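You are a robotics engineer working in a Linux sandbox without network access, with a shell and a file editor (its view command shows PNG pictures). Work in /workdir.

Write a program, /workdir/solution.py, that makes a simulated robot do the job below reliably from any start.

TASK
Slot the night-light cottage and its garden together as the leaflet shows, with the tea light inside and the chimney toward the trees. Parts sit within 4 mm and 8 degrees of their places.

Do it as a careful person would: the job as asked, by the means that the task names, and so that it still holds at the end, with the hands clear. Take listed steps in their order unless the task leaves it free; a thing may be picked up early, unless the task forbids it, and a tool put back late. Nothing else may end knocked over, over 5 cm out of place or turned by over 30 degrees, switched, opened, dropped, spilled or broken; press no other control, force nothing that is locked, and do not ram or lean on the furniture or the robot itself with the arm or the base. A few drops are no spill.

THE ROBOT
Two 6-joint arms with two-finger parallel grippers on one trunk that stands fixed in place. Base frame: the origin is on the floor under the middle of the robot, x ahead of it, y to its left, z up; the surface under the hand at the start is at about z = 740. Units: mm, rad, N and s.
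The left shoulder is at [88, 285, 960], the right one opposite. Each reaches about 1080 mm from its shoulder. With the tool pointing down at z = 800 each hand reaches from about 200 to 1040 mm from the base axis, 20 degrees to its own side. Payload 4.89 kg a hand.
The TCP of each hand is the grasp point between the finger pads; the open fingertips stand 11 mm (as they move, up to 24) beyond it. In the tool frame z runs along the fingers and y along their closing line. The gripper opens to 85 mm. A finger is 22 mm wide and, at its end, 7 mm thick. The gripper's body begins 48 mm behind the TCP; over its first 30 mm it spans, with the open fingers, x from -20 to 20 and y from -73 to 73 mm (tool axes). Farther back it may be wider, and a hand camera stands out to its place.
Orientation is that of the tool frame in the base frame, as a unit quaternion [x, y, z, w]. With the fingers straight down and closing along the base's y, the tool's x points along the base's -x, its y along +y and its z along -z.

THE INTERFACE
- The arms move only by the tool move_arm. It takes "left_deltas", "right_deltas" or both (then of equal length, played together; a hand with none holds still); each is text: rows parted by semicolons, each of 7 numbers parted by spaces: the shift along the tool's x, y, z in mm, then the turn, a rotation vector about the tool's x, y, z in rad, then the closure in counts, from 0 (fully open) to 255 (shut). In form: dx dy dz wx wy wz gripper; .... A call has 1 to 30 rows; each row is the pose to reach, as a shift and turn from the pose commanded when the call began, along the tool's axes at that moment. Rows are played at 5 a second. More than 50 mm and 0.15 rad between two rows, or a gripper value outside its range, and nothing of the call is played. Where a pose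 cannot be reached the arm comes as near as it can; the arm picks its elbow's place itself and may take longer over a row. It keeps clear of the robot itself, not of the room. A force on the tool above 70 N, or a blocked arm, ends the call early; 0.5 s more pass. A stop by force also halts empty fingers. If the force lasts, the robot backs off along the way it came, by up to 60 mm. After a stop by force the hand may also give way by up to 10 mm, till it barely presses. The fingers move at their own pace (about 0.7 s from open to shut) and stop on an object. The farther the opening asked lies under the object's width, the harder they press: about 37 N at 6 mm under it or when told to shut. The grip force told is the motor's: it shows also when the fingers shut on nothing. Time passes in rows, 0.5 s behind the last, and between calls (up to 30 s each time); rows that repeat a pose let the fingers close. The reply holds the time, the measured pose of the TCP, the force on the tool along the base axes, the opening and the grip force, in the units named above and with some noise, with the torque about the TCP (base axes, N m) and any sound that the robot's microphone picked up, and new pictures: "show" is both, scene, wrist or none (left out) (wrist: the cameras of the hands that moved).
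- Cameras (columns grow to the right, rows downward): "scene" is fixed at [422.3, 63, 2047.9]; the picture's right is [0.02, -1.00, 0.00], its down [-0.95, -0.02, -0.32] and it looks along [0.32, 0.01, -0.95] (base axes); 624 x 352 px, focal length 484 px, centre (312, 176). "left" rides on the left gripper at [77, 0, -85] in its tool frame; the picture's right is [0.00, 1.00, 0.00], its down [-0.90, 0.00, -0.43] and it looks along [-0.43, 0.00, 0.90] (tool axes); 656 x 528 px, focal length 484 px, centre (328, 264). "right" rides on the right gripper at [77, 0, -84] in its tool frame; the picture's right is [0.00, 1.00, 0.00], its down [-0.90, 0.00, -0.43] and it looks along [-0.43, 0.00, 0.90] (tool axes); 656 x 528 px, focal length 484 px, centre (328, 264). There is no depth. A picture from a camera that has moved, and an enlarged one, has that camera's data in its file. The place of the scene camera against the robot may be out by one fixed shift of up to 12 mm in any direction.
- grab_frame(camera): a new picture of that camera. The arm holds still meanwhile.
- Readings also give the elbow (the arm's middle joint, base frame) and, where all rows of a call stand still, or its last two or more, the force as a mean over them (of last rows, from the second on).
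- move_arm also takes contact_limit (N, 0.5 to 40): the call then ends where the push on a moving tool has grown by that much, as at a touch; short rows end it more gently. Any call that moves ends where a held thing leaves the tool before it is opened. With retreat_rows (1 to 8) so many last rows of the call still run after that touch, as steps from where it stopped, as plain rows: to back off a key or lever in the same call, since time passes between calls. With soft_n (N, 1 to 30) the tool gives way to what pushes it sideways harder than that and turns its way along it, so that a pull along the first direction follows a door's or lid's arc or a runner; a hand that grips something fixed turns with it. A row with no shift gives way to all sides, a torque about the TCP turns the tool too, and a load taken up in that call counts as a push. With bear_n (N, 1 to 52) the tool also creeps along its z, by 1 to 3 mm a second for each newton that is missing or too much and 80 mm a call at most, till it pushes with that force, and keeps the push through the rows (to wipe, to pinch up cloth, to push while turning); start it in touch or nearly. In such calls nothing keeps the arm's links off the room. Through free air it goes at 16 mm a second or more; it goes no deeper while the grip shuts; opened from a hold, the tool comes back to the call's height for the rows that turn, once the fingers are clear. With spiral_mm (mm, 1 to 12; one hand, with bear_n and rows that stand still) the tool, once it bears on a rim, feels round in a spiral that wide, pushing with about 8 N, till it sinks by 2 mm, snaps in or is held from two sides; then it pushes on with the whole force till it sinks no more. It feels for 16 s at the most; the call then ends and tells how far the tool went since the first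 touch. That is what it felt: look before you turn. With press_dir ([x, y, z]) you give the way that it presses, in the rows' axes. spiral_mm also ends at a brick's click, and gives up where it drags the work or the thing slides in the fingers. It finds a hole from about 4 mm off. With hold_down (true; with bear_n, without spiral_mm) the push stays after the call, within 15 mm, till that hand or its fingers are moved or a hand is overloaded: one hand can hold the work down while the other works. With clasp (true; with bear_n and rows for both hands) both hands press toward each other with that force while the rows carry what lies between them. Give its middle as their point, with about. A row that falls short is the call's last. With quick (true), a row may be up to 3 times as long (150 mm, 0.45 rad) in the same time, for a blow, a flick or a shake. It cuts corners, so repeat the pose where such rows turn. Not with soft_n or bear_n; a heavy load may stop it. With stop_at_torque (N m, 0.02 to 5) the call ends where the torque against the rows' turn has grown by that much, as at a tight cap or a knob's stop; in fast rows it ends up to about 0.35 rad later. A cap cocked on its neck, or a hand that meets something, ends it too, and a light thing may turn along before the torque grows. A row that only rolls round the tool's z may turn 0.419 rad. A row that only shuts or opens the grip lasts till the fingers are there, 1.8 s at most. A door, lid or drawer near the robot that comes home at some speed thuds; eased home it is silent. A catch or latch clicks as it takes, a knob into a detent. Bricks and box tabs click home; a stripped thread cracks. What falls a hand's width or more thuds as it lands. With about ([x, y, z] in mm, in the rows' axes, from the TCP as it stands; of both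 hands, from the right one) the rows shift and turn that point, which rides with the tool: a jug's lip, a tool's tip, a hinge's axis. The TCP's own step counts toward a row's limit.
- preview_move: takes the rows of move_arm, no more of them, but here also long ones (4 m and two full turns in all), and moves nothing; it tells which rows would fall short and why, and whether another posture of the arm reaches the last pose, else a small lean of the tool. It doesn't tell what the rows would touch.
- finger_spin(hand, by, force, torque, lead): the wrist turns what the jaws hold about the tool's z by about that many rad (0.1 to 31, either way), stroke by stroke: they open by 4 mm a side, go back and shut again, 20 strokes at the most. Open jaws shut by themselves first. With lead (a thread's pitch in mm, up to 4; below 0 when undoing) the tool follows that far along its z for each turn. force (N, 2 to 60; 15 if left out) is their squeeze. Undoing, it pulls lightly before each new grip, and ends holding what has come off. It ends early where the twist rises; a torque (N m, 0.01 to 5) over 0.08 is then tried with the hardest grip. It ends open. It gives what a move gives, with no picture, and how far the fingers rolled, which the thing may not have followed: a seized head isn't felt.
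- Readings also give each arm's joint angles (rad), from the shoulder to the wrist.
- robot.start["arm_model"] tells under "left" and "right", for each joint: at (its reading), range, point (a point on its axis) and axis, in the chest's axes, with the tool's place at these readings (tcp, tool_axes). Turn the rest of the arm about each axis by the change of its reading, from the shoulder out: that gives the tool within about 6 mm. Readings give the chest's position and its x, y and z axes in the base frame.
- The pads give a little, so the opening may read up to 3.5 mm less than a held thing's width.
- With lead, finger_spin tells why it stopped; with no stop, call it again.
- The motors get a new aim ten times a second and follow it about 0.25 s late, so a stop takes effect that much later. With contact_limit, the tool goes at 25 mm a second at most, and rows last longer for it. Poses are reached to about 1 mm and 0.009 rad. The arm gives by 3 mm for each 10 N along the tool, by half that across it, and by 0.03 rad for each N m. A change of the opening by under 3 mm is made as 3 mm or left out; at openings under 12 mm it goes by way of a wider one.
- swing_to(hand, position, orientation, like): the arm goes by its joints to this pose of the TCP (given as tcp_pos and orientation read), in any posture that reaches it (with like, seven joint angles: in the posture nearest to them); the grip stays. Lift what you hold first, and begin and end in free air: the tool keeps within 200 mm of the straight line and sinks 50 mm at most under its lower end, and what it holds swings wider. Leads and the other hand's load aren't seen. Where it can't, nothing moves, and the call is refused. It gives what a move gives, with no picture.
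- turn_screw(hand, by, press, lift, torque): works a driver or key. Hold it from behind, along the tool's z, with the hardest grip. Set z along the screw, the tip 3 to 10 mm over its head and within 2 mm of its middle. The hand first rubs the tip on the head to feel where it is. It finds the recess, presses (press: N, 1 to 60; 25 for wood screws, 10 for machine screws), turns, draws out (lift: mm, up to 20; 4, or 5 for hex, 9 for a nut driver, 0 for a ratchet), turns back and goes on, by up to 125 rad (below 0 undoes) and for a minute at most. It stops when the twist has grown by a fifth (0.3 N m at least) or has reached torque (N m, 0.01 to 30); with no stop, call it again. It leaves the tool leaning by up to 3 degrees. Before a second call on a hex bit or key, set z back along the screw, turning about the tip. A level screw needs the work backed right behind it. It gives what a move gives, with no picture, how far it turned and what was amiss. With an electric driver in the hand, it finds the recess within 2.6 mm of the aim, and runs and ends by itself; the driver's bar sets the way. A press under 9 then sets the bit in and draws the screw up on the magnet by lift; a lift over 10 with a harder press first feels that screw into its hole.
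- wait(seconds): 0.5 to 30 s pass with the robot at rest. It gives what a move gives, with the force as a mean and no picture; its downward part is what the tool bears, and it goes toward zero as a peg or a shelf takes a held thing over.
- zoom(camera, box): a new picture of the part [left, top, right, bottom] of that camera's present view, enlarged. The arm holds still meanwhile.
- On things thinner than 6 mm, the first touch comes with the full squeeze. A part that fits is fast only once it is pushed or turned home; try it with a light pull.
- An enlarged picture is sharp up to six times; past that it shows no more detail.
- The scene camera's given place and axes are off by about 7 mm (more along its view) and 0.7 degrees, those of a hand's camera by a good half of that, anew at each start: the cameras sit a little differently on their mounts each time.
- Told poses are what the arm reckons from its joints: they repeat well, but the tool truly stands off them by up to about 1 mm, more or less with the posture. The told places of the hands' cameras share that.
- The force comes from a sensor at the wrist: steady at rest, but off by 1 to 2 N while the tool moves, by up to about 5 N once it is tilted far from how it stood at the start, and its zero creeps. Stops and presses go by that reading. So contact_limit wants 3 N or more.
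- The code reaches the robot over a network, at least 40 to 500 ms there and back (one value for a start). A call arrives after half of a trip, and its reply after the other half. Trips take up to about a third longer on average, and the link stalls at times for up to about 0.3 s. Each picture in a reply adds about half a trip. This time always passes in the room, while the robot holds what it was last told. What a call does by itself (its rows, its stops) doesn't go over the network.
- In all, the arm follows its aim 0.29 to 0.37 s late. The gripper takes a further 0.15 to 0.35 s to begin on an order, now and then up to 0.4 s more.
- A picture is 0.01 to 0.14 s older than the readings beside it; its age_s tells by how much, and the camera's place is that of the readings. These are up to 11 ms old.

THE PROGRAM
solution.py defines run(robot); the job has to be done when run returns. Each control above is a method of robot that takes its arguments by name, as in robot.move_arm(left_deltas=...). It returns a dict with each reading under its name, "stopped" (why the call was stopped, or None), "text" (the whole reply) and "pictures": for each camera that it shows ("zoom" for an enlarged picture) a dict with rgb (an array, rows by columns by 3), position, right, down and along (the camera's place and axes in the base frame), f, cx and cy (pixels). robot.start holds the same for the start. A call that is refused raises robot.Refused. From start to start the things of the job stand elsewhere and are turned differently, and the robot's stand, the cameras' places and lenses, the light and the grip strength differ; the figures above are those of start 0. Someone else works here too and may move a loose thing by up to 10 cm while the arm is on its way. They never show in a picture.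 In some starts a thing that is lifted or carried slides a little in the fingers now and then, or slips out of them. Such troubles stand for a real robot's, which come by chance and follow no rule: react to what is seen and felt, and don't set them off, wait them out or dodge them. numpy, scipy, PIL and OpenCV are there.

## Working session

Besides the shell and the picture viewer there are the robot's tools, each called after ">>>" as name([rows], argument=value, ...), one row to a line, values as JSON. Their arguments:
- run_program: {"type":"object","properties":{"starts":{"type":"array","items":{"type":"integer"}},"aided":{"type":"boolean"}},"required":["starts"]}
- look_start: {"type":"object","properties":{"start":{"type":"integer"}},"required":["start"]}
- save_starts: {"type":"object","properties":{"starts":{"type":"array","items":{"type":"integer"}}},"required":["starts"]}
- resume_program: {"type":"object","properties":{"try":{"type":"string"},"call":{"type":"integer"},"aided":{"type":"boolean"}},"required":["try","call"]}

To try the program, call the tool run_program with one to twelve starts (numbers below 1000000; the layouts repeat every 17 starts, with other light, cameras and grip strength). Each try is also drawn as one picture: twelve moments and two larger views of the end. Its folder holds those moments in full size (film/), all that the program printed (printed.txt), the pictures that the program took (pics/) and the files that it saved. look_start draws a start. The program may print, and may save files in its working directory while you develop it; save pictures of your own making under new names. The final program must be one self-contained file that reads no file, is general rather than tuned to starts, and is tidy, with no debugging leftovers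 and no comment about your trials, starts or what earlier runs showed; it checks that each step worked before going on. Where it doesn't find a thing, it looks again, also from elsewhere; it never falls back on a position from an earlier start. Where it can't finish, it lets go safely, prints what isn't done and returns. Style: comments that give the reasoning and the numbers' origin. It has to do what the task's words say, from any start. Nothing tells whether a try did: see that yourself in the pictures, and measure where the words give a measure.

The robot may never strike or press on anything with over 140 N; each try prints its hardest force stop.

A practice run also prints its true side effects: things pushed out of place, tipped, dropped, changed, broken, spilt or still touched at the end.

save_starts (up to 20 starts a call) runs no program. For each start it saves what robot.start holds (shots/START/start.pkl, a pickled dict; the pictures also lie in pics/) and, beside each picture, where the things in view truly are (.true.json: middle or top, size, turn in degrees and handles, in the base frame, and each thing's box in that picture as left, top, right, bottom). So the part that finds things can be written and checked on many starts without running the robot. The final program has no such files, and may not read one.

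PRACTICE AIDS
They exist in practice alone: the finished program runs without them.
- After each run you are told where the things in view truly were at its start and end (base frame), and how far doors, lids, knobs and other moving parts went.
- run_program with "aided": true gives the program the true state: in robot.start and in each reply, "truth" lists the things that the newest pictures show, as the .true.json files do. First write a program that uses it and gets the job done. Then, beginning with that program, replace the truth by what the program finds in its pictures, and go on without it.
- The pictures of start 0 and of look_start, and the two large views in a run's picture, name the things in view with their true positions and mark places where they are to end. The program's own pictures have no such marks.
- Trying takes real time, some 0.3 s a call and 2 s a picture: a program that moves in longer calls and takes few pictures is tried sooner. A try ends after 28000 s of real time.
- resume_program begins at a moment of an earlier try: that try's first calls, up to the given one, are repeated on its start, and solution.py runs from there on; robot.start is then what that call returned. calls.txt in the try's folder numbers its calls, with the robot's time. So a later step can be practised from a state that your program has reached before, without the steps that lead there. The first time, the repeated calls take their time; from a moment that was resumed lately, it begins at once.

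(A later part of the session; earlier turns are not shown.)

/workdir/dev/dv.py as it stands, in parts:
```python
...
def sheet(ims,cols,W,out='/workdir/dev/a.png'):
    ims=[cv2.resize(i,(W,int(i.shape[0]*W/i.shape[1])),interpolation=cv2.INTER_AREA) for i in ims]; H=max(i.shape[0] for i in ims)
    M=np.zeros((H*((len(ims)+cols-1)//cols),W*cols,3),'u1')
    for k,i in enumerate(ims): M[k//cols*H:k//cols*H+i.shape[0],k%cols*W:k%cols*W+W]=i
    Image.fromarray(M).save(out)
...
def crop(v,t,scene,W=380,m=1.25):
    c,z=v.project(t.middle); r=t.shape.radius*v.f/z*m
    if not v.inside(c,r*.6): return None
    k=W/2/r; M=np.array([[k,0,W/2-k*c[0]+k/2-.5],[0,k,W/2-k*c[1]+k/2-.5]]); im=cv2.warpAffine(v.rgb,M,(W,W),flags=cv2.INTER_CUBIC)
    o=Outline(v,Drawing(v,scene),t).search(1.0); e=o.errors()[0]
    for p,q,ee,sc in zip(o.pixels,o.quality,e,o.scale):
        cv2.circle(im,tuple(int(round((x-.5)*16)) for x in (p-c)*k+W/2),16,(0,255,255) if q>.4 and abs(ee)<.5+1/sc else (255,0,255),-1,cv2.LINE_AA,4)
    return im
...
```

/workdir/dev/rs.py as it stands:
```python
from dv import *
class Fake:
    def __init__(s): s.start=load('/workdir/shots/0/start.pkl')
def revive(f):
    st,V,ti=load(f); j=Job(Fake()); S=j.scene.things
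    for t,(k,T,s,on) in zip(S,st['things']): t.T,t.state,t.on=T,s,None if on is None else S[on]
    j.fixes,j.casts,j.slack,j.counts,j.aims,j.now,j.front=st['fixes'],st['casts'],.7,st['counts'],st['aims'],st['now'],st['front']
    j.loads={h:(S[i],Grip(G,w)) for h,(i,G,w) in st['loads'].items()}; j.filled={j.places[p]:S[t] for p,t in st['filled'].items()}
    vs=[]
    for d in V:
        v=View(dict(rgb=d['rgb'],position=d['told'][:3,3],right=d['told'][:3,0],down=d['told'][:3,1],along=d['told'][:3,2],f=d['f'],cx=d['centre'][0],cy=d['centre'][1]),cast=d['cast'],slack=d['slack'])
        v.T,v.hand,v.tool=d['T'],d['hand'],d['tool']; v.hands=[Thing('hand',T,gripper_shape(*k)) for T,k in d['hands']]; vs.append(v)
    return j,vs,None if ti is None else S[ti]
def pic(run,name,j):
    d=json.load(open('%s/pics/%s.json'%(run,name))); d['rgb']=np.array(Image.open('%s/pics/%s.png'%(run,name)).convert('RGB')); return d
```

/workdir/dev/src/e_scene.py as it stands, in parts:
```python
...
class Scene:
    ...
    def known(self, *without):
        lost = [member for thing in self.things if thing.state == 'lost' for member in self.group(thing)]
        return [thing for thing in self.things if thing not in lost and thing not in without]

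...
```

```bash
cd /workdir/dev; ls ../runs/016_start52 | grep weak; ls ../runs/016_start60 | grep "find\|confirm" | head; cat > t14.py <<'E'
from rs import *
j,vs,t=revive('../runs/016_start52/weak_0477.pkl'); ims=[crop(v,t,j.scene.known(),330,2.2) for v in vs]
j,vs,t=revive('../runs/016_start60/find_0212.pkl'); g=[t for t in j.scene.things if t.kind=='gable' and t.state!='slotted'][0]
ims+=[crop(v,t,j.scene.known(),330,1.0) for v in vs][:2]
sheet([i for i in ims if i is not None],4,330)
E
python3 t14.py
```

```text
weak_0086.pkl
weak_0477.pkl
weak_0554.pkl
weak_0629.pkl
confirm_0206.pkl
find_0067.pkl
find_0083.pkl
find_0190.pkl
find_0206.pkl
find_0212.pkl
```

View /workdir/dev/a.png

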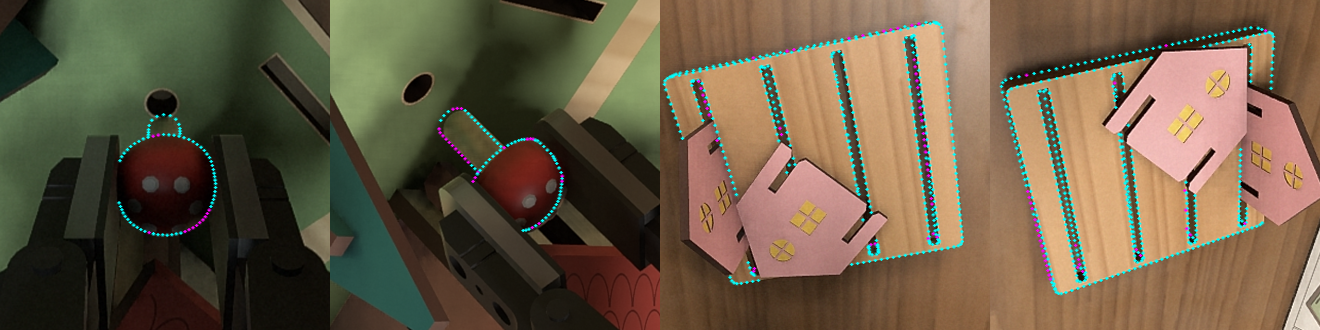

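```bash
cd /workdir; wc -l dev/src/*.py; cat dev/src/j_job.py dev/src/i_hands.py
```

```text
    93 dev/src/a_head.py
   348 dev/src/b_shapes.py
   269 dev/src/c_vision.py
   133 dev/src/d_search.py
   135 dev/src/e_scene.py
   203 dev/src/f_arms.py
   215 dev/src/g_grips.py
   243 dev/src/h_mover.py
   196 dev/src/i_hands.py
   250 dev/src/j_job.py
  2085 total


# ---------------------------------------------------------------- the job

class Job(Hands):
    """Fills the places one by one, as the leaflet shows."""

    def __init__(self, robot):
        super().__init__(robot)
        self.places, self.filled = leaflet_steps(), {}

    def supports(self, place):
        return [need for need in place.needs if need in self.filled and need.kind != 'tea light']

    def target(self, place):
        """Where the place is now: on the base, and as the parts that take it lean in their slots."""
        nominal = self.scene.base.T @ place.T
        offsets = [untwist(inv(nominal) @ self.filled[need].T @ inv(need.T) @ place.T) for need in self.supports(place)]
        return nominal @ twist(np.mean(offsets or [np.zeros(6)], axis=0))

    def seat(self, part, place):
        """Counts the part as in its place if it is well inside the 4 mm and 8 degrees that are asked for."""
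        nominal = self.scene.base.T @ place.T
        T = min((part.T @ same for same in alike(part.kind)), key=lambda T: gap(T, nominal)[1])
        if part.kind == 'toadstool' and angle(T[:3, 2], Z) < 15:
            # Its tilt hardly shows; but with the cap (27 mm up) in its place, the stalk can only be in the hole.
            T = pose(apply(T, 27 * Z), nominal[:3, :3]) @ shift(z=-27)
        degrees = angle(T[:3, 2], nominal[:3, 2]) if part.kind in ROUND else gap(T, nominal)[1]
        if norm(apply(T, part.shape.middle) - apply(nominal, part.shape.middle)) > 3.2 or degrees > 6.5:
            return False
        part.T, part.state, part.on, self.filled[place] = T, 'slotted', self.scene.base, part
        return True

    def spare_parts(self, kind):
        """The parts not yet fitted: first any that has gone astray, then the nearest."""
        parts = [thing for thing in self.scene.things if thing.kind == kind and thing not in self.filled.values()]
        return sorted(parts, key=lambda part: (part.state != 'lost', part.state == 'slotted', part.middle[0]))

    def bring_base(self):
        """Draws the base to where the hand on each part's side reaches that part's place."""
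        goals = [(HANDS[int(self.spare_parts(place.kind)[0].middle[1] < 0)],
                  apply(self.target(place), SHAPES[place.kind].high * Z) + APPROACH * Z)
                 for place in self.places if place not in self.filled and place.kind not in ROUND]
        return self.draw_near(self.scene.base, goals)

    def bring_rack(self, part):
        rack = part.on
        return rack is not None and rack.kind in RACKS and self.draw_near(rack, [
            (HANDS[int(rack.middle[1] < 0)], apply(rider.T, rider.shape.high * Z) + APPROACH * Z)
            for rider in self.scene.known() if rider.on is rack])

    def passing(self, planner, takes, place):
        """The plan for handing a part over from one of the takes, or None."""
        plan = planner.handovers(takes, planner.ranked(planner.puts(self.target(place), place.depth), most=80))
        return plan if plan[0] < np.inf else None

    def fetch(self, place):
        """Picks up a part for the place, if can be with the grip that fits it in."""
        scene = self.scene
        part = self.spare_parts(place.kind)[0]
        for thing in scene.known(part):
            if thing.on is scene.base and thing.state != 'slotted' and thing not in self.filled.values():
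                self.set_aside(thing)
        for _ in range(3):
            views, planner = self.review(part), self.planner(part)
            if self.seat(part, place):
                return
            takes = planner.takes()
            plan = planner.ranked(takes, planner.puts(self.target(place), place.depth))
            if plan and plan[0][0] < 130 or not (self.bring_rack(part) or self.bring_base()):
                break
        else:
            raise Trouble('the %s is still hard to reach' % part.kind)
        # Otherwise it needs a new grip on the way: a block is stood on the table for that, a plate handed over.
        if not plan and part.kind not in TOPS:
            plan = planner.ranked(takes, planner.stands(self.table_poses(part, np.eye(3))))
        if not plan:
            takes = planner.ranked(takes, most=80)
            passing = self.passing(planner, takes, place)
            plan = [passing[1]] if passing else takes
        if not plan:
            raise Trouble('the %s can not be gripped where it is' % part.kind)
        self.take(part, plan[0], views)

    def can_put(self, hand, place):
        """Whether the hand can fit its load in as it holds it; if so, the load's frame is turned to match the place's."""
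        (part, grip), target = self.loads[hand], self.target(place)
        planner = self.planner(part)
        plan = planner.ranked(planner.puts(target, place.depth, [hand], [grip]))
        if plan:
            same = inv(target) @ plan[0][3]
            part.T, self.loads[hand] = part.T @ inv(same), (part, Grip(same @ grip.G, grip.width))
        return bool(plan)

    def grip_anew(self, hand, place):
        part, grip = self.loads[hand]
        planner = self.planner(part)
        stands = part.kind not in TOPS and planner.ranked(planner.stands(self.table_poses(part, np.eye(3)), [hand], [grip]))
        passing = not stands and self.passing(planner, [(0, hand, grip)], place)
        if passing:
            self.hand_over(hand, passing)
        else:
            self.set_down(hand)

    def over(self, hand, place, height):
        """The tool's pose that holds the load so high over its place."""
        return self.target(place) @ shift(z=height) @ self.loads[hand][1].G

    def bring(self, hand, place):
        """Carries the load over its place, and has the other hand watch it there from the side."""
        (part, grip), scene, other = self.loads[hand], self.scene, OTHER[hand]
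        hover, seat = self.over(hand, place, place.depth + HOVER), self.over(hand, place, 0)
        points = np.vstack([apply(T @ inv(grip.G), part.shape.cloud) for T in (hover, seat)])
        # It stays over all that stands on the base until the base has been seen again.
        top = max(thing.cloud[:, 2].max() for thing in scene.group(scene.base))
        self.travel(hand, hover, stay_at=seat[2, 3] - points[:, 2].min() + top + 10)
        middle = points.mean(0)
        hiding = np.vstack([thing.cloud for thing in scene.group(scene.base)] + [self.hand_cloud(hand, hover)])
        own = (hover @ CAMERA)[:3, 3] - middle
        self.aim([other], middle, lambda away: exposure(points, hiding, away) * min(angle(away, own) / 60, 1),
                 [self.tool(hand), hover, seat, seat @ shift(z=-APPROACH)])
        views, start = [self.view(hand), self.view(other)], scene.base.T
        scene.refresh(views)
        if not scene.confirm(scene.base, views):
            self.hunt(scene.base)
        if max(gap(start, scene.base.T)) > 6:
            raise Trouble('the base has been moved')
        self.gauge(hand, views)
        self.travel(hand, self.over(hand, place, place.depth + HOVER))

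    def both_views(self, hand, part):
        return [self.view(hand), self.view(OTHER[hand], part.middle - 10 * Z, part.shape.radius + 40)]

    def line_up(self, hand, place):
        """Measures the hovering load against its place, and corrects until little is left."""
        against = [self.scene.base] + [self.filled[need] for need in self.supports(place)]
        for _ in range(3):
            self.gauge(hand, self.both_views(hand, self.loads[hand][0]), against)
            T = self.over(hand, place, place.depth + HOVER)
            if max(gap(self.tool(hand), T)) < 2.5:
                return
            pads, rest = self.planner(self.loads[hand][0]).room.gripper(self.over(hand, place, 0), self.loads[hand][1].width)
            if min(pads, rest) < -0.5 or self.arms[hand].spare(T) < -2:
                raise Trouble('it can not be fitted in as it is held')
            self.steer(hand, T)

    def lower(self, hand, place):
        """Lowers the load into its place, by feel where it catches. True if it went home."""
        part, target = self.loads[hand][0], self.target(place)

        def height():
            return apply(inv(target), part.T[:3, 3])[2]
        for clear in (7, 4, 2):
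            self.steer(hand, self.over(hand, place, place.depth + clear))
        self.follow(hand, [self.over(hand, place, -3)], pace=4, contact_limit=TOUCH)
        if height() > 2:
            # The slots leave 0.2 mm a side, less than the arm's steps, so a part often lands on the rim.
            down = list(-target[:3, 2] @ self.aims[hand][:3, :3])
            self.play(hand, [self.aims[hand]] * 5, bear_n=10, press_dir=down, spiral_mm=4)
        return height() < 2

    def fit_in(self, hand, place):
        part = self.loads[hand][0]
        self.bring(hand, place)
        for _ in range(3):
            self.line_up(hand, place)
            if self.lower(hand, place):
                break
            self.follow(hand, [self.over(hand, place, place.depth + HOVER)], pace=6)
        else:
            raise Trouble('it does not go in')
        self.release(hand, 'slotted')
        part.on = self.scene.base
        if not (self.scene.confirm(part, self.both_views(hand, part)) and self.seat(part, place)):
            part.state = 'leaning'
            raise Trouble('it is not seen to sit in its place')

    def fill(self, place):
        """Works at one place, from whatever state a mishap has left, until it is filled or eight attempts have failed."""
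        mishaps = 0
        for _ in range(30):
            if place in self.filled or mishaps == 8:
                return
            try:
                hand = next(iter(self.loads), None)
                if hand is None:
                    self.fetch(place)
                elif self.loads[hand][0].kind != place.kind or mishaps in (3, 6):
                    mishaps += 1
                    self.set_down(hand)
                elif self.can_put(hand, place):
                    self.fit_in(hand, place)
                else:
                    self.grip_anew(hand, place)
            except Trouble as trouble:
                mishaps += 1
                print('%s: %s' % (place.name, trouble))

    def inspect(self):
        """Looks at the work from four sides. A place whose part is plainly not in it counts as empty again."""
        scene, group = self.scene, self.scene.group(self.scene.base)
        views = self.look(np.vstack([thing.cloud for thing in group]), 4, 170, group)
        scene.refresh(views)
        for place, part in list(self.filled.items()):
            share, length = fit(views, scene.known(), [part, scene.base], [scene.freedom(part)], (4, 2, 1))[0]
            if length > 4 * part.shape.radius and (share < 0.4 or not self.seat(part, place)):
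                print('%s: it no longer sits in its place' % place.name)
                del self.filled[place]
                part.state = 'leaning'

    def work(self):
        self.get_bearings()
        points = np.vstack(self.scene.clouds(self.scene.leaflet))
        self.front = points[:, 0].min()
        # The wall is never nearer than 200 mm to the things.
        self.arms['left'].bound = max(self.arms['left'].bound, points[:, 1].max() + 160)
        with contextlib.suppress(Trouble):
            self.bring_base()            # while it is bare, there is room to press on it
        for _ in range(3):
            for place in self.places:
                if all(need in self.filled for need in place.needs):
                    self.fill(place)
            self.put_down_loads()
            self.inspect()
            if len(self.filled) == len(self.places):
                break

    def put_down_loads(self):
        for hand in list(self.loads):
            with contextlib.suppress(Trouble):
                self.set_down(hand)
            if hand in self.loads:       # with no way to a free spot, it is lowered on to what is under it
                with contextlib.suppress(Trouble):
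                    low = self.loads[hand][0].cloud[:, 2].min()
                    self.follow(hand, [moved(self.aims[hand], (TABLE - 2 - low) * Z)], pace=5, contact_limit=3.5)
                    self.release(hand, 'leaning')


def run(robot):
    job = Job(robot)
    try:
        job.work()
    except (Trouble, robot.Refused) as trouble:
        print('Stopped: %s' % trouble)
    with contextlib.suppress(Trouble, robot.Refused):
        job.put_down_loads()
        for hand in HANDS:
            job.park(hand)
    undone = [place.name for place in job.places if place not in job.filled]
    print('Not done: ' + ', '.join(undone) if undone else 'Done: all parts were seen in their places.')


# ---------------------------------------------------------------- handling things

TOUCH = 5.0          # newtons that count as a touch; the force reads 1 to 2 N off while the tool moves
# How far (mm) and by how many degrees a held part is supposed to have slid, when it isn't seen where it was gripped.
SLIDES = ((0, 0), (6, 0), (0, 12), (0, -12), (12, 0), (6, 14), (6, -14), (0, 27), (0, -27), (6, 42), (6, -42))


class Hands(Mover):
    """Grips, measures, passes on, sets down and draws near."""

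    def __init__(self, robot):
        super().__init__(robot)
        self.slid = {}                   # how far each board has been drawn
        self.front = None                # the least x at which the table is known to be there

    def planner(self, part):
        return Planner(self.arms, self.scene.known(), part)

    def back_off(self, hand):
        self.follow(hand, [self.aims[hand] @ shift(z=-APPROACH)], pace=12)

    def close_on(self, hand, part, grip):
        """Runs the open fingers in from their waiting place and grips."""
        T = part.T @ grip.G
        self.steer(hand, T @ shift(z=6 - APPROACH))
        self.steer(hand, T, contact_limit=TOUCH)
        if gap(self.tool(hand), T)[0] < 3:
            self.open_to(hand, max(grip.width - 8, 0))       # 6 mm under the width gives the full squeeze
            if self.holds(hand, grip.width):
                self.loads[hand], part.state, part.on = (part, grip), 'held', None
                return
            self.open_to(hand, max(grip.opening, self.opening(hand) + 6))
        self.back_off(hand)
        raise Trouble('the fingers did not get hold of the %s' % part.kind)

    def release(self, hand, state):
        part, grip = self.loads.pop(hand)
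        part.state = state
        self.open_to(hand, grip.opening)
        self.back_off(hand)

    def take(self, part, plan, views):
        """Picks a part up as planned, after a last look from just over it. Returns the hand."""
        (_, hand, grip, part.T), scene = plan[:4], self.scene
        planned = part.T
        self.open_to(hand, grip.opening)
        self.travel(hand, planned @ grip.G @ shift(z=-APPROACH))
        close = self.view(hand)
        close.slack = 0                  # this camera rides with the fingers, so its picture sets the aim
        there = scene.confirm(part, [close] + views) and gap(planned, part.T)[0] < 5
        if not there or fit([close], scene.known(), [part], [], (1.5,))[0][0] < 0.35:
            raise Trouble('the %s is no longer where it was' % part.kind)
        self.close_on(hand, part, grip)
        self.follow(hand, [moved(self.aims[hand], LIFT * Z)], pace=6)
        return hand

    def gauge(self, hand, views, against=()):
        """Measures how the load lies in the fingers, and the base and the parts in 'against' with it.

        The first view sets the frame. Whatever its camera is off by then moves load and base alike.
        """
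        (part, grip), scene, tool = self.loads[hand], self.scene, self.tool(hand)
        pads, before, best = tool @ shift(z=fingertip(grip.width) - 6), scene.poses(), (-np.inf, 0, None)
        views[0].slack, wobble = 0, 1.5 if part.kind in TOPS else 4
        for sunk, turned in SLIDES:
            scene.restore(before)
            part.T = moved(pads @ turn(Y, turned) @ inv(pads) @ tool @ inv(grip.G), -sunk * Z)
            # Flat pads leave a part free to slide between them and to turn about their closing line, and little else.
            freedoms = [Freedom([(part, pads)], (4, 1.5, 4), (wobble, 6, wobble))] + [scene.freedom(thing) for thing in against]
            share, length = fit(views, scene.known(), [part, *against], freedoms, (4, 2, 1, 0.7))[0]
            best = max(best, ((2 * share - 1) * length, share, scene.poses()), key=lambda result: result[0])
            if share > 0.72:
                break
        scene.restore(best[2] if best[1] >= SURE else before)
        if best[1] < SURE:
            raise Trouble('the %s could not be made out in the fingers' % part.kind)
        self.loads[hand] = part, Grip(inv(part.T) @ tool, grip.width)

    def hand_over(self, hand, plan):
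        """Passes the load to the other hand in the air."""
        (part, grip), other, (_, _, put, G, meeting) = self.loads[hand], OTHER[hand], plan
        second = Grip(G, put[2].width)
        self.park(other)
        self.open_to(other, second.opening)
        self.travel(hand, meeting @ grip.G)
        self.travel(other, meeting @ G @ shift(z=-80))
        for back in (APPROACH + 10, APPROACH):
            self.gauge(hand, [self.view(other), self.view(hand)])
            if min(Room([self.hand_cloud(hand)], -1e4).gripper(part.T @ G, second.opening)) < 1:
                raise Trouble('the %s has slid, and the other hand has no room' % part.kind)
            self.steer(other, part.T @ G @ shift(z=-back))
        self.close_on(other, part, second)
        self.release(hand, 'held')
        self.back_off(hand)
        self.park(hand)

    def table_poses(self, part, R, avoid=()):
        """Poses on free spots of the table, near the robot's middle if can be, with the part turned as R but for its heading."""
        fixtures = np.vstack([thing.cloud for thing in self.scene.known() if thing.kind in BOARDS])
        # Only between the things that were found on it is the table known to be there.
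        low, high = fixtures.min(0), fixtures.max(0)
        spots = np.array(list(itertools.product(np.arange(self.front + 25, high[0], 20), np.arange(low[1] - 60, high[1] + 60, 20))))
        free = cKDTree(np.vstack(self.scene.clouds(part) + list(avoid))[:, :2]).query(spots)[0] - part.shape.radius
        worth = np.minimum(free, 45) - 0.08 * norm(spots - (720, 0), axis=1)
        turned = pose(R=R) @ pose(-part.shape.middle)
        height = TABLE - apply(turned, part.shape.corners)[:, 2].min()
        return [shift(*spots[k], height) @ turn(Z, heading) @ turned
                for k in np.argsort(-worth)[:120:8] if free[k] > 12 for heading in range(0, 360, 45)]

    def set_down(self, hand, avoid=()):
        """Stands the load on a free spot of the table, or lays it there as it is held."""
        part, grip = self.loads[hand]
        planner = self.planner(part)
        for R in (np.eye(3), part.T[:3, :3]):
            poses = self.table_poses(part, R, avoid)
            plan = poses and planner.ranked(planner.options([hand], [grip], poses, 0.5, LIFT))
            if plan:
                T = plan[0][3] @ grip.G
                self.travel(hand, moved(T, LIFT * Z))
                self.follow(hand, [moved(T, -3 * Z)], pace=3, contact_limit=3.5)
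                return self.release(hand, 'resting')
        raise Trouble('there is no spot to set the %s down' % part.kind)

    def set_aside(self, part, avoid=()):
        views, planner = self.review(part), self.planner(part)
        takes = planner.takes(self.free_hands(part.middle))
        plan = planner.ranked(takes, planner.stands(self.table_poses(part, np.eye(3), avoid))) or planner.ranked(takes)
        if not plan:
            raise Trouble('the %s is in the way and can not be gripped' % part.kind)
        self.set_down(self.take(part, plan[0], views), avoid)

    def in_the_way(self, board, by, margin=9):
        """The things that a board would come within the margin (mm) of, and nearer than it is, if it slid so."""
        steps, blockers = np.linspace(0, 1, 12)[:, None, None] * (by @ board.T[:3, :3])[:2], []
        for thing in self.scene.known(board):
            if thing.on is not board and thing.state in ('resting', 'leaning'):
                gaps = np.min(np.max(np.abs(apply(inv(board.T), thing.cloud[::3])[:, :2] - steps) - board.shape.high[:2], axis=2), axis=1)
                blockers += [thing] * bool(gaps.min() < min(margin, gaps[0] - 0.5))
        return blockers

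    def draw_near(self, board, goals):
        """Slides a board so that the hands reach the goals (hand, point) on it. False if that isn't worth while."""
        def shortfall(by):
            return sum(max(0, 15 - self.arms[hand].stretch(point + by, -Z)) for hand, point in goals)
        # The base is the work itself; any other board has to stay within 5 cm of where it stood.
        span, step = (160, 10) if board is self.scene.base else (45, 5)
        shifts = [np.array([x, y, 0.0]) for x in range(-span, 1, step) for y in range(-span, span + 1, step)]
        slid = 0 if board is self.scene.base else self.slid.get(board, 0)
        shifts = [by for by in shifts if norm(by + slid) <= span - 2 and board.cloud[:, 0].min() + by[0] > self.front]
        best = shortfall(0) - 12, None, []
        for cost, by in sorted(((shortfall(by) + 0.2 * norm(by), by) for by in shifts), key=lambda entry: entry[0]):
            blockers = self.in_the_way(board, by) if cost < best[0] else None
            if blockers is not None and not any(thing.kind in FIXTURES for thing in blockers):
                best = min(best, (cost + 40 * len(blockers), by, blockers), key=lambda entry: entry[0])
        _, by, blockers = best
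        if by is None:
            return False
        for thing in blockers:
            self.set_aside(thing, [board.cloud + by * share for share in (0.5, 1)])
        self.drag(board, by)
        return True

    def drag(self, board, by):
        """Slides a board with the shut fingers pressed on a bare spot of its top."""
        scene, views = self.scene, self.review(board)
        if self.in_the_way(board, by, 4):
            raise Trouble('the %s has no room to slide' % board.kind)
        riders = [thing for thing in scene.known() if thing.on is board]
        with_riders, without = Room(scene.clouds(board)), Room(scene.clouds(board, *riders))
        top = board.shape.skin[0][board.shape.skin[0][:, 2] > board.shape.high[2] - 0.5]
        top = top[cKDTree(board.shape.edges[0]).query(top)[0] > 12]
        for spot, hand, heading in itertools.product(sorted(top[::5], key=norm), self.free_hands(board.middle), range(0, 360, 45)):
            T, arm = moved(board.T @ pose(spot) @ turn(Z, heading) @ turn(X, 180), fingertip(0) * Z), self.arms[hand]
            if (min(arm.spare(moved(T, APPROACH * Z)), arm.spare(moved(T, by))) > 3 and abs(arm.roll(T)) < 120
                    and min(with_riders.gripper(T, 0) + with_riders.gripper(moved(T, APPROACH * Z), 0)) > 6
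                    and min(min(without.gripper(moved(T, by * share), 0)) for share in (0.33, 0.67, 1)) > 10):
                break
        else:
            raise Trouble('the %s has no spot to press on' % board.kind)
        start = board.T
        self.open_to(hand, 0)
        self.travel(hand, moved(T, APPROACH * Z))
        if not scene.confirm(board, [self.view(hand)]) or gap(start, board.T)[0] > 4:
            raise Trouble('the %s is no longer where it was' % board.kind)
        self.follow(hand, [moved(T, -4 * Z)], pace=5, contact_limit=TOUCH)
        # Under 30 N the pads grip the board far better than the table does, so it follows them.
        pressed = self.aims[hand]
        self.play(hand, [moved(pressed, by * share) for share in np.clip(np.linspace(-0.25, 1.08, 30), 0, 1)], bear_n=30)
        went = (self.tool(hand) - pressed)[:3, 3] * (1, 1, 0)
        for thing in [board] + riders:
            thing.T = moved(thing.T, went)
        self.slid[board] = self.slid.get(board, 0) + went
        self.back_off(hand)
        self.review(board)
```

```bash
cd /workdir; cat dev/src/a_head.py dev/src/b_shapes.py
```

```text
"""Slots the night-light cottage and its garden together, in the order of the leaflet.

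The kit is known by its shapes. Every thing is found by fitting its shape to the hand cameras'
pictures, and is looked at again before it is gripped, while it is held and after it is let go.
Lengths are in mm; a pose is a 4 x 4 matrix in the robot's base frame.
"""
import contextlib
import functools
import itertools
import math

import cv2
import numpy as np
from numpy.linalg import inv, norm
from scipy.spatial import ConvexHull, cKDTree
from scipy.spatial.transform import Rotation

X, Y, Z = np.eye(3)
HANDS = ('left', 'right')
OTHER = {'left': 'right', 'right': 'left'}
TABLE = 740.0                            # the height of the table's top, from the robot's description


class Trouble(Exception):
    """A step did not work out; the caller looks again and tries anew."""


# ---------------------------------------------------------------- poses

def pose(p=(0, 0, 0), R=None):
    T = np.eye(4)
    T[:3, 3] = p
    if R is not None:
        T[:3, :3] = R
    return T


def shift(x=0.0, y=0.0, z=0.0):
    return pose((x, y, z))


def turn(axis, degrees):
    return pose(R=cv2.Rodrigues(np.radians(degrees) * np.asarray(axis, float))[0])


def twist(xi):
    """The pose of a shift xi[:3] and a rotation vector xi[3:]."""
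    return pose(xi[:3], cv2.Rodrigues(np.array(xi[3:], float))[0])


def untwist(T):
    return np.r_[T[:3, 3], Rotation.from_matrix(T[:3, :3]).as_rotvec()]


def apply(T, points):
    return np.asarray(points, float) @ T[:3, :3].T + T[:3, 3]


def moved(T, by):
    """T shifted along the base axes."""
    return pose(T[:3, 3] + by, T[:3, :3])


def unit(v):
    v = np.asarray(v, float)
    return v / np.maximum(norm(v, axis=-1, keepdims=True), 1e-9)


def angle(a, b):
    return np.degrees(np.arccos(np.clip(unit(a) @ unit(b), -1, 1)))


def gap(A, B):
    """Distance (mm) and angle (degrees) between two poses."""
    xi = untwist(inv(A) @ B)
    return norm(xi[:3]), np.degrees(norm(xi[3:]))


def yaw_of(T):
    return np.degrees(np.arctan2(T[1, 0], T[0, 0]))


def tool_pose(p, along, closing):
    """The tool at p, its fingers pointing 'along' and closing as nearly as can be along 'closing'."""
    z = unit(along)
    x = unit(np.cross(closing, z))
    return pose(p, np.c_[x, np.cross(z, x), z])


def between(A, B, share):
    """The pose part of the way from A to B: a straight shift and an even turn."""
    return A @ twist(untwist(inv(A) @ B) * share)


# ---------------------------------------------------------------- shapes

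# Each material's tone on an upright face and on a level one, as the cameras show it on average.
# A tone is the mean logarithm of the counts, then log(red / green) and log(blue / green).
TONES = {
    'table': ((4.3, 0.29, -0.35), (4.78, 0.26, -0.32)), 'rack': ((4.4, 0.35, -0.43), (5.1, 0.24, -0.35)),
    'lawn': ((4.7, -0.12, -0.4), (5.2, -0.12, -0.37)), 'ply': ((4.8, 0.17, -0.32), (5.35, 0.11, -0.25)),
    'cut': ((3.85, 0.3, -0.24), (4.44, 0.27, -0.18)), 'cream': ((4.89, 0.14, -0.23), (5.4, 0.07, -0.14)),
    'pane': ((4.55, 0.25, -0.72), (5.1, 0.18, -0.7)), 'pink': ((4.67, 0.36, -0.08), (5.22, 0.28, -0.03)),
    'tile': ((4.05, 0.86, -0.22), (4.75, 0.75, -0.14)), 'green': ((4.33, -0.24, -0.54), (4.8, -0.28, -0.48)),
    'teal': ((4.42, -0.52, -0.11), (4.9, -0.56, -0.05)), 'picket': ((5.05, 0.11, -0.14), (5.5, 0.02, -0.05)),
    'stone': ((4.47, 0.07, -0.09), (5.08, 0.02, -0.03)), 'pot': ((4.59, 0.49, -0.36), (5.03, 0.42, -0.34)),
    'cap': ((4.3, 1.05, -0.24), (4.85, 0.88, -0.13)), 'stalk': ((4.5, 0.2, -0.29), (5.3, 0.09, -0.18)),
    'wax': ((5.0, 0.05, -0.15), (5.5, 0.0, -0.04)), 'flame': ((4.95, 0.26, -0.72), (5.2, 0.2, -0.6)),
    'paper': ((5.1, 0.05, -0.1), (5.5, 0.02, -0.06)), 'pad': ((3.8, 0.13, -0.18), (4.1, 0.1, -0.12)),
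    'other': ((3.7, 0.14, -0.16), (4.0, 0.1, -0.12)),
}
MATERIAL = {name: i for i, name in enumerate(TONES)}
STANDING = pose(R=np.c_[X, Z, -Y])     # an outline's (x, y) become a standing plate's (x, z)
END_ON = pose(R=np.c_[Y, Z, X])        # an outline's (x, y) become the (y, z) of a cross section


def loop_area(loop):
    """The vector normal to a flat loop whose length is the loop's area."""
    return np.cross(loop, np.roll(loop, -1, 0)).sum(0) / 2


def wound(outline, sense=1):
    """The outline running anticlockwise, or for sense -1 clockwise."""
    flat = np.c_[np.asarray(outline, float), np.zeros(len(outline))]
    return flat if loop_area(flat)[2] * sense > 0 else flat[::-1]


def mirrored(half):
    """A whole outline from the points of its right half."""
    return list(half) + [(-x, y) for x, y in half[::-1] if x > 0]


def rectangle(x, y, half_x, half_y, radius=0):
    arc = np.radians([0, 30, 60, 90] if radius else [0])
    return [(x + sx * (half_x - radius) + radius * np.cos(a + k * np.pi / 2),
             y + sy * (half_y - radius) + radius * np.sin(a + k * np.pi / 2))
            for k, (sx, sy) in enumerate([(1, 1), (-1, 1), (-1, -1), (1, -1)]) for a in arc]


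def circle(x, y, radius, corners=20):
    return [(x + radius * np.cos(a), y + radius * np.sin(a)) for a in np.arange(corners) * 2 * np.pi / corners]


class Shape:
    """Flat faces with a material each; the cameras are matched to the edges between them."""

    def __init__(self):
        self.faces, self.materials, self.painted = [], [], []

    def face(self, loops, material, painted=False):
        self.faces.append([np.asarray(loop, float) for loop in loops])
        self.materials.append(MATERIAL[material])
        self.painted.append(painted)

    def paint(self, outline, height, material, frame=np.eye(4), holes=(), sense=1):
        """A patch of colour on a face."""
        loops = [wound(outline, sense)] + [wound(hole, -sense) for hole in holes]
        self.face([apply(frame, loop + [0, 0, height]) for loop in loops], material, True)
        return self

    def prism(self, outline, low, high, face, rim, frame=np.eye(4), holes=()):
        loops = [wound(outline)] + [wound(hole, -1) for hole in holes]
        top = [apply(frame, loop + [0, 0, high]) for loop in loops]
        bottom = [apply(frame, loop + [0, 0, low]) for loop in loops]
        self.face(top, face)
        self.face([loop[::-1] for loop in bottom], face)
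        for t, b in zip(top, bottom):
            for i in range(len(t)):
                self.face([[b[i - 1], b[i], t[i], t[i - 1]]], rim)
        return self

    def lathe(self, profile, material, corners=20):
        """A round body from its (radius, height) points, bottom first."""
        rings = [np.c_[circle(0, 0, r, corners), np.full(corners, h)] for r, h in profile]
        self.face([rings[0][::-1]], material)
        self.face([rings[-1]], material)
        for b, t in zip(rings, rings[1:]):
            for i in range(corners):
                self.face([[b[i - 1], b[i], t[i], t[i - 1]]], material)
        return self

    def done(self):
        self.materials, self.painted = np.array(self.materials), np.array(self.painted)
        self.normals = unit([loop_area(loops[0]) for loops in self.faces])
        self.anchors = np.array([loops[0].mean(0) for loops in self.faces])
        self.corners = np.vstack([loop for loops in self.faces for loop in loops])
        ends = np.cumsum([0] + [len(loop) for loops in self.faces for loop in loops])
        spans = iter(zip(ends, ends[1:]))
        self.spans = [[next(spans) for _ in loops] for loops in self.faces]
        self.low, self.high = self.corners.min(0), self.corners.max(0)
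        self.middle = (self.low + self.high) / 2
        self.radius = norm(self.corners - self.middle, axis=1).max()
        return self

    def edges(self):
        """Points along all edges: place, direction, the faces on both sides, and the length each stands for."""
        shared = {}
        for i, loops in enumerate(self.faces):
            for loop in loops:
                for a, b in zip(loop, np.roll(loop, -1, 0)):
                    key = frozenset((tuple(np.round(a, 2)), tuple(np.round(b, 2))))
                    shared.setdefault(key, [a, b]).append(i)
        spacing, rows = np.clip(self.radius / 20, 1.2, 4), []
        for a, b, *sides in shared.values():
            length = norm(b - a)
            n = max(1, round(length / spacing))
            rows += [np.r_[a + (b - a) * (k + 0.5) / n, unit(b - a), sides[0], sides[-1], length / n] for k in range(n)]
        rows = np.array(rows)
        return rows[:, :3], rows[:, 3:6], rows[:, 6].astype(int), rows[:, 7].astype(int), rows[:, 8]

    def skin(self):
        """Points strewn over all faces, with the face that each lies on."""
        spacing, points, owners = np.clip(self.radius / 12, 2, 5), [], []
        for i, loops in enumerate(self.faces):
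            frame = tool_pose(self.anchors[i], self.normals[i], loops[0][1] - loops[0][0])
            flat = [apply(inv(frame), loop)[:, :2].astype(np.float32) for loop in loops]
            low, size = flat[0].min(0), np.ptp(flat[0], axis=0)
            counts = np.maximum(1, np.round(size / spacing)).astype(int)
            for cell in itertools.product(*map(range, counts)):
                p = tuple(map(float, low + (np.array(cell) + 0.5) / counts * size))
                inside = [cv2.pointPolygonTest(loop, p, False) > 0 for loop in flat]
                if inside[0] and not any(inside[1:]):
                    points.append(apply(frame, p + (0,)))
                    owners.append(i)
        return np.array(points), np.array(owners)

    def rests(self):
        """The directions that can point down when it lies on a level top, and how likely each is."""
        hull, centre = ConvexHull(self.corners), self.skin[0].mean(0)
        normals, heights = hull.equations[:, :3], -hull.equations @ np.r_[centre, 1]
        steady = np.all(heights[:, None] * normals @ normals.T <= heights + 0.01, axis=1)
        chances = norm([loop_area(self.corners[s]) for s in hull.simplices], axis=1) / heights ** 2 * steady
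        return normals, chances / chances.sum()

    def cloud(self):
        """Points that stand for the whole body where it must not be hit."""
        points = np.vstack([self.corners, self.edges[0], self.skin[0]])
        return points[np.unique(np.round(points / 2), axis=0, return_index=True)[1]]


# The kit, measured in enlarged pictures against its catalogue sizes. All plates are 5 thick and
# stand in their own (x, z) plane, lowest edge at z = 0. Tabs are 10.5 long, slots 5.4 wide.
PLY = 5.0
TAB = 10.5
BASE_TOP = 16.0
RECESS_DEPTH = 6.0
COTTAGE = (-45.0, 26.0)                  # the cottage's middle on the base; x runs toward the trees
GABLE_X = 44.0                           # the gables stand this far from that middle
WALL_Y = 28.0                            # and the walls this far
TREES = {'teal': (76.0, -20.0), 'green': (74.0, 38.0)}
FENCES = [(-86.0, -64.0), (-4.0, -64.0), (76.0, -64.0)]
TOADSTOOLS = [(-102.0, -36.0), (26.0, -34.0)]
ROOF_RISE = 44.1                         # the eaves' lower edge over the base
NOTCH_X = 26.0                           # the chimney's notch in the ridge
RACK_TOP, RACK_FLOOR = 15.0, 4.5
RACKS = {'wall rack': [('door wall', 0, -60), ('window wall', 0, -20), ('gable', 0, 20), ('gable', 0, 60)],
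         'tree rack': [('fence', -45, -60), ('fence', 45, -60), ('fence', 0, -20), ('teal crown', -42, 20),
                       ('teal stem', 42, 20), ('green stem', -42, 60), ('green crown', 42, 60)]}


def plate(outline, material, holes=(), panes=()):
    shape = Shape().prism(outline, -PLY / 2, PLY / 2, material, 'cut', STANDING, holes)
    for x, z in panes:
        for dx, dz, side in itertools.product((-4.6, 4.6), (-5.0, 5.0), (1, -1)):
            shape.paint(rectangle(x + dx, z + dz, 3.4, 4.0), side * 2.55, 'pane', STANDING, sense=side)
    return shape.done()


def tab(x, half):
    """A tab's points from left to right, with its chamfers."""
    return [(x - half, TAB), (x - half, 1.8), (x - half + 1.8, 0), (x + half - 1.8, 0), (x + half, 1.8), (x + half, TAB)]


def wall_shape(foot, panes):
    upper = [(56, TAB), (56, 66.5), (48.9, 66.5), (46.7, 63.3), (46.7, 38.5), (41.3, 38.5), (41.3, 63.3), (39.1, 66.5)]
    return plate(mirrored(foot + upper), 'cream', panes=[(x, 41.6) for x in panes])


def gable_shape():
    half = [(23, 0), (25.3, 3.4), (25.3, 28), (30.7, 28), (30.7, 3.4), (33, 0), (40, 0), (40, 49.4), (0, 83)]
    return plate(mirrored(half), 'pink', panes=[(0, 28.5)])


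def stem_shape(material, half_width, height, half_top):
    top, floor = TAB + height, TAB + height / 2
    return plate(mirrored(tab(0, 11)[3:] + [(half_width, TAB), (half_width, TAB + 2.7), (half_top, top), (5.2, top),
                                            (3.2, top - 3), (3.2, floor)]), material)


def crown_shape(material, half_width, height, slot):
    half = [(3.2, slot), (3.2, 3), (5.2, 0), (half_width, 0), (half_width, 2.7), (1.9, height)]
    return plate(mirrored(half), material)


def fence_shape():
    half = tab(0, 20)[3:] + [(30, TAB)]
    for x in (26.3, 15.78, 5.26):
        half += [(x + 3.7, 32.7), (x, 36.5), (x - 3.7, 32.7), (x - 3.7, 28.7)] + [(x - 6.82, 28.7)] * (x > 6)
    return plate(mirrored(half), 'picket', [rectangle(10.52 * k, 20.5, 1.56, 4) for k in range(-2, 3)])


def roof_shape():
    shape = Shape().prism(mirrored([(0, 38.9), (46.3, 0), (49, 0), (49, 4.3), (0, 45.4)]), -62, 62, 'tile', 'tile', END_ON)
    a, b = NOTCH_X - 9.3, NOTCH_X + 9.3
    ridge = [(-53, 43.3), (53, 43.3), (53, 61), (b + 1.2, 61), (b, 59), (b, 54.7), (a, 54.7), (a, 59), (a - 1.2, 61), (-53, 61)]
    shape.prism(ridge, -PLY / 2, PLY / 2, 'tile', 'cut', STANDING)
    for x in (-38, 38):
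        shape.prism([(-15.5, 25.9), (15.5, 25.9), (0, 38.9)], x - 2.5, x + 2.5, 'rack', 'cut', END_ON)
    return shape.done()


def chimney_shape():
    fork = mirrored([(2.8, 15), (2.8, 3.8), (7.5, 0), (10, 0), (10, 36)])
    shape = Shape().prism(fork, -9, 9, 'stone', 'stone', END_ON)
    return shape.lathe([(5, 36), (4.4, 42.5), (5.2, 44)], 'pot', 12).done()


def light_shape():
    shape = Shape().lathe([(18.4, 0), (19, 0.8), (18.9, 16.6)], 'wax', 28)
    return shape.lathe([(2.8, 16.6), (4.5, 22), (3, 29), (0.7, 34)], 'flame', 10).done()


def toadstool_shape():
    shape = Shape().lathe([(3.2, 0), (4, 1), (4, 20.5)], 'stalk', 14)
    return shape.lathe([(10.5, 20.5), (11, 21), (11, 26), (9.8, 29.8), (6.6, 32.8), (2, 34.2)], 'cap').done()


def base_shape():
    x, y = COTTAGE
    slots = [(x, y + WALL_Y, 30.2), (x - 26, y - WALL_Y, 11.2), (x + 26, y - WALL_Y, 11.2)]
    garden = [(*p, 11.2) for p in TREES.values()] + [(*p, 20.2) for p in FENCES]
    holes = [rectangle(*slot, 2.7) for slot in slots + garden] + [circle(*p, 4.2, 12) for p in TOADSTOOLS]
    shape = Shape().prism(rectangle(0, 0, 122, 80, 6), 0, BASE_TOP, 'ply', 'cut', holes=holes + [circle(x, y, 19.5, 28)])
    shape.paint(circle(x, y, 19.5, 28), BASE_TOP - RECESS_DEPTH, 'ply')
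    bare = [(-53, -77), (-53, -5.2), (-92, -5.2), (-92, 57.2), (2, 57.2), (2, -5.2), (-37, -5.2), (-37, -77)]
    lawn = rectangle(0, 0, 119, 77, 4)
    spared = [rectangle(u, v, half + 0.7, 3.4) for u, v, half in garden] + [circle(*p, 4.9, 12) for p in TOADSTOOLS]
    return shape.paint(lawn[:12] + bare + lawn[12:], BASE_TOP + 0.02, 'lawn', holes=spared).done()


def rack_shape(half_x, half_slot):
    slots = [rectangle(0, y, half_slot, 3) for y in (-60, -20, 20, 60)]
    return Shape().prism(rectangle(0, 0, half_x, 78, 4), 0, RACK_TOP, 'rack', 'rack', holes=slots).done()


def tray_shape():
    holes = [circle(x, -22, 4.5, 12) for x in (-30, 30)]
    return Shape().prism(rectangle(0, 0, 84, 42, 3), 0, 15, 'rack', 'rack', holes=holes).done()


def leaflet_shape():
    """An A3 sheet that stands like a tent, leaning back by 28 degrees; its lower edge lies along y."""
    shape = Shape().prism([(0, 0), (175, 0), (139, 262)], -210, 210, 'other', 'other', STANDING)
    shape.materials[2] = MATERIAL['paper']
    return shape.done()


ARCH = [(9 * np.cos(a), 37.5 + 9 * np.sin(a)) for a in np.radians([90, 67, 45, 22, 0])]
SHAPES = {
    'base': base_shape(), 'wall rack': rack_shape(68, 63.5), 'tree rack': rack_shape(84, 79), 'tray': tray_shape(),
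    'leaflet': leaflet_shape(), 'tea light': light_shape(), 'roof': roof_shape(), 'chimney': chimney_shape(), 'toadstool': toadstool_shape(),
    'door wall': wall_shape([(0, 46.5)] + ARCH[1:] + [(9, TAB)] + tab(26, 11), (-26, 26)),
    'window wall': wall_shape(tab(0, 30)[3:], (-25, 0, 25)), 'gable': gable_shape(), 'fence': fence_shape(),
    'teal stem': stem_shape('teal', 21, 44, 9.2), 'green stem': stem_shape('green', 25, 62, 9.4),
    'teal crown': crown_shape('teal', 21, 70, 22.6), 'green crown': crown_shape('green', 25, 90, 31.6),
}
ROUND = ('tea light', 'toadstool')


class Thing:
    """A shape at a pose. It is 'slotted' in or 'resting' on the board 'on' (None: the table), 'leaning', 'held' or 'lost'."""

    def __init__(self, kind, T, shape=None, state='resting', on=None):
        self.kind, self.T, self.shape, self.state, self.on = kind, T, shape or SHAPES[kind], state, on

    @property
    def middle(self):
        return apply(self.T, self.shape.middle)

    @property
    def cloud(self):
        return apply(self.T, self.shape.cloud)


# ---------------------------------------------------------------- the gripper's shape

def fingertip(opening):
    """How far the fingertips stand beyond the TCP: they swing on 57 mm links."""
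    return np.sqrt(57.15 ** 2 - (opening / 2 - 5.5) ** 2) - 32.6


@functools.lru_cache(maxsize=None)
def gripper_boxes(opening):
    """The gripper as boxes (pose, half sizes) in the tool frame; the two pads come first, the camera last."""
    a, t = opening / 2, fingertip(opening)
    swing = np.arcsin((a - 5.5) / 57.15) - np.radians(33.7)
    knuckle = (30.6 + 31.8 * np.cos(swing), -83.1 - 31.8 * np.sin(swing))
    # Each link: its two ends in (y, z), half its thickness and half its width along x.
    links = [((a + 3.25, t), (a + 3.25, t - 37.5), 3.25, 11), ((a + 10.3, t - 7), (a + 10.3, t - 40), 4, 8),
             ((a + 1, t - 46), (a + 31, t - 50), 7.5, 14), ((a + 25.7, t - 51), knuckle, 8, 14),
             ((a + 7.8, t - 40), (12.7, -76.6), 6.5, 19.5), ((30.6, -83.1), knuckle, 9, 9)]
    boxes = []
    for (p, q, thick, wide), side in itertools.product(links, (1, -1)):
        p, q = np.array([0, side * p[0], p[1]]), np.array([0, side * q[0], q[1]])
        boxes.append((tool_pose((p + q) / 2, q - p, np.cross(q - p, X)), (wide, thick, norm(q - p) / 2)))
    # Palm (two boxes), body, wrist, the box opposite the camera, the camera's bracket, the camera.
    for x, z, half in [(0, -59, (20, 32, 11)), (0, -82, (24, 43, 13)), (0, -126, (38, 38, 34)), (0, -225, (45, 45, 65)),
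                       (-42, -101, (14, 16, 20)), (50, -114, (20, 7, 14)), (77, -101, (19, 15, 19))]:
        boxes.append((shift(x, 0, z), half))
    return np.array([box[0] for box in boxes]), np.array([box[1] for box in boxes], float)


@functools.lru_cache(maxsize=None)
def gripper_shape(opening, own_view):
    """The gripper as a camera sees it; its own camera sees only fingers and palm."""
    shape = Shape()
    frames, halves = gripper_boxes(opening)
    for frame, half in list(zip(frames, halves))[2:14 if own_view else None]:
        shape.prism(rectangle(0, 0, half[0] + 1, half[1] + 1), -half[2] - 1, half[2] + 1, 'other', 'other', frame)
    t = fingertip(opening)
    pad = [(11, t - 37.5), (-11, t - 37.5)] + rectangle(0, t - 10, 11, 10, 5)[7::-1]
    for side in (1, -1):
        ends = sorted((side * opening / 2, side * (opening / 2 + 6.5)))
        shape.prism(pad, *ends, 'pad', 'pad', STANDING)
    return shape.done()



@functools.lru_cache(maxsize=None)
def gripper_cloud(opening):
    """Points on the gripper's skin, in the tool frame."""
    points = []
    for frame, half in zip(*gripper_boxes(opening)):
        spacing = 4 if half.min() < 10 else 10
        grid = np.array(list(itertools.product(*[np.linspace(-h, h, int(2 * h / spacing) + 2) for h in half])))
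        points.append(apply(frame, grid[np.any(np.abs(grid) == half, axis=1)]))
    return np.vstack(points)
```

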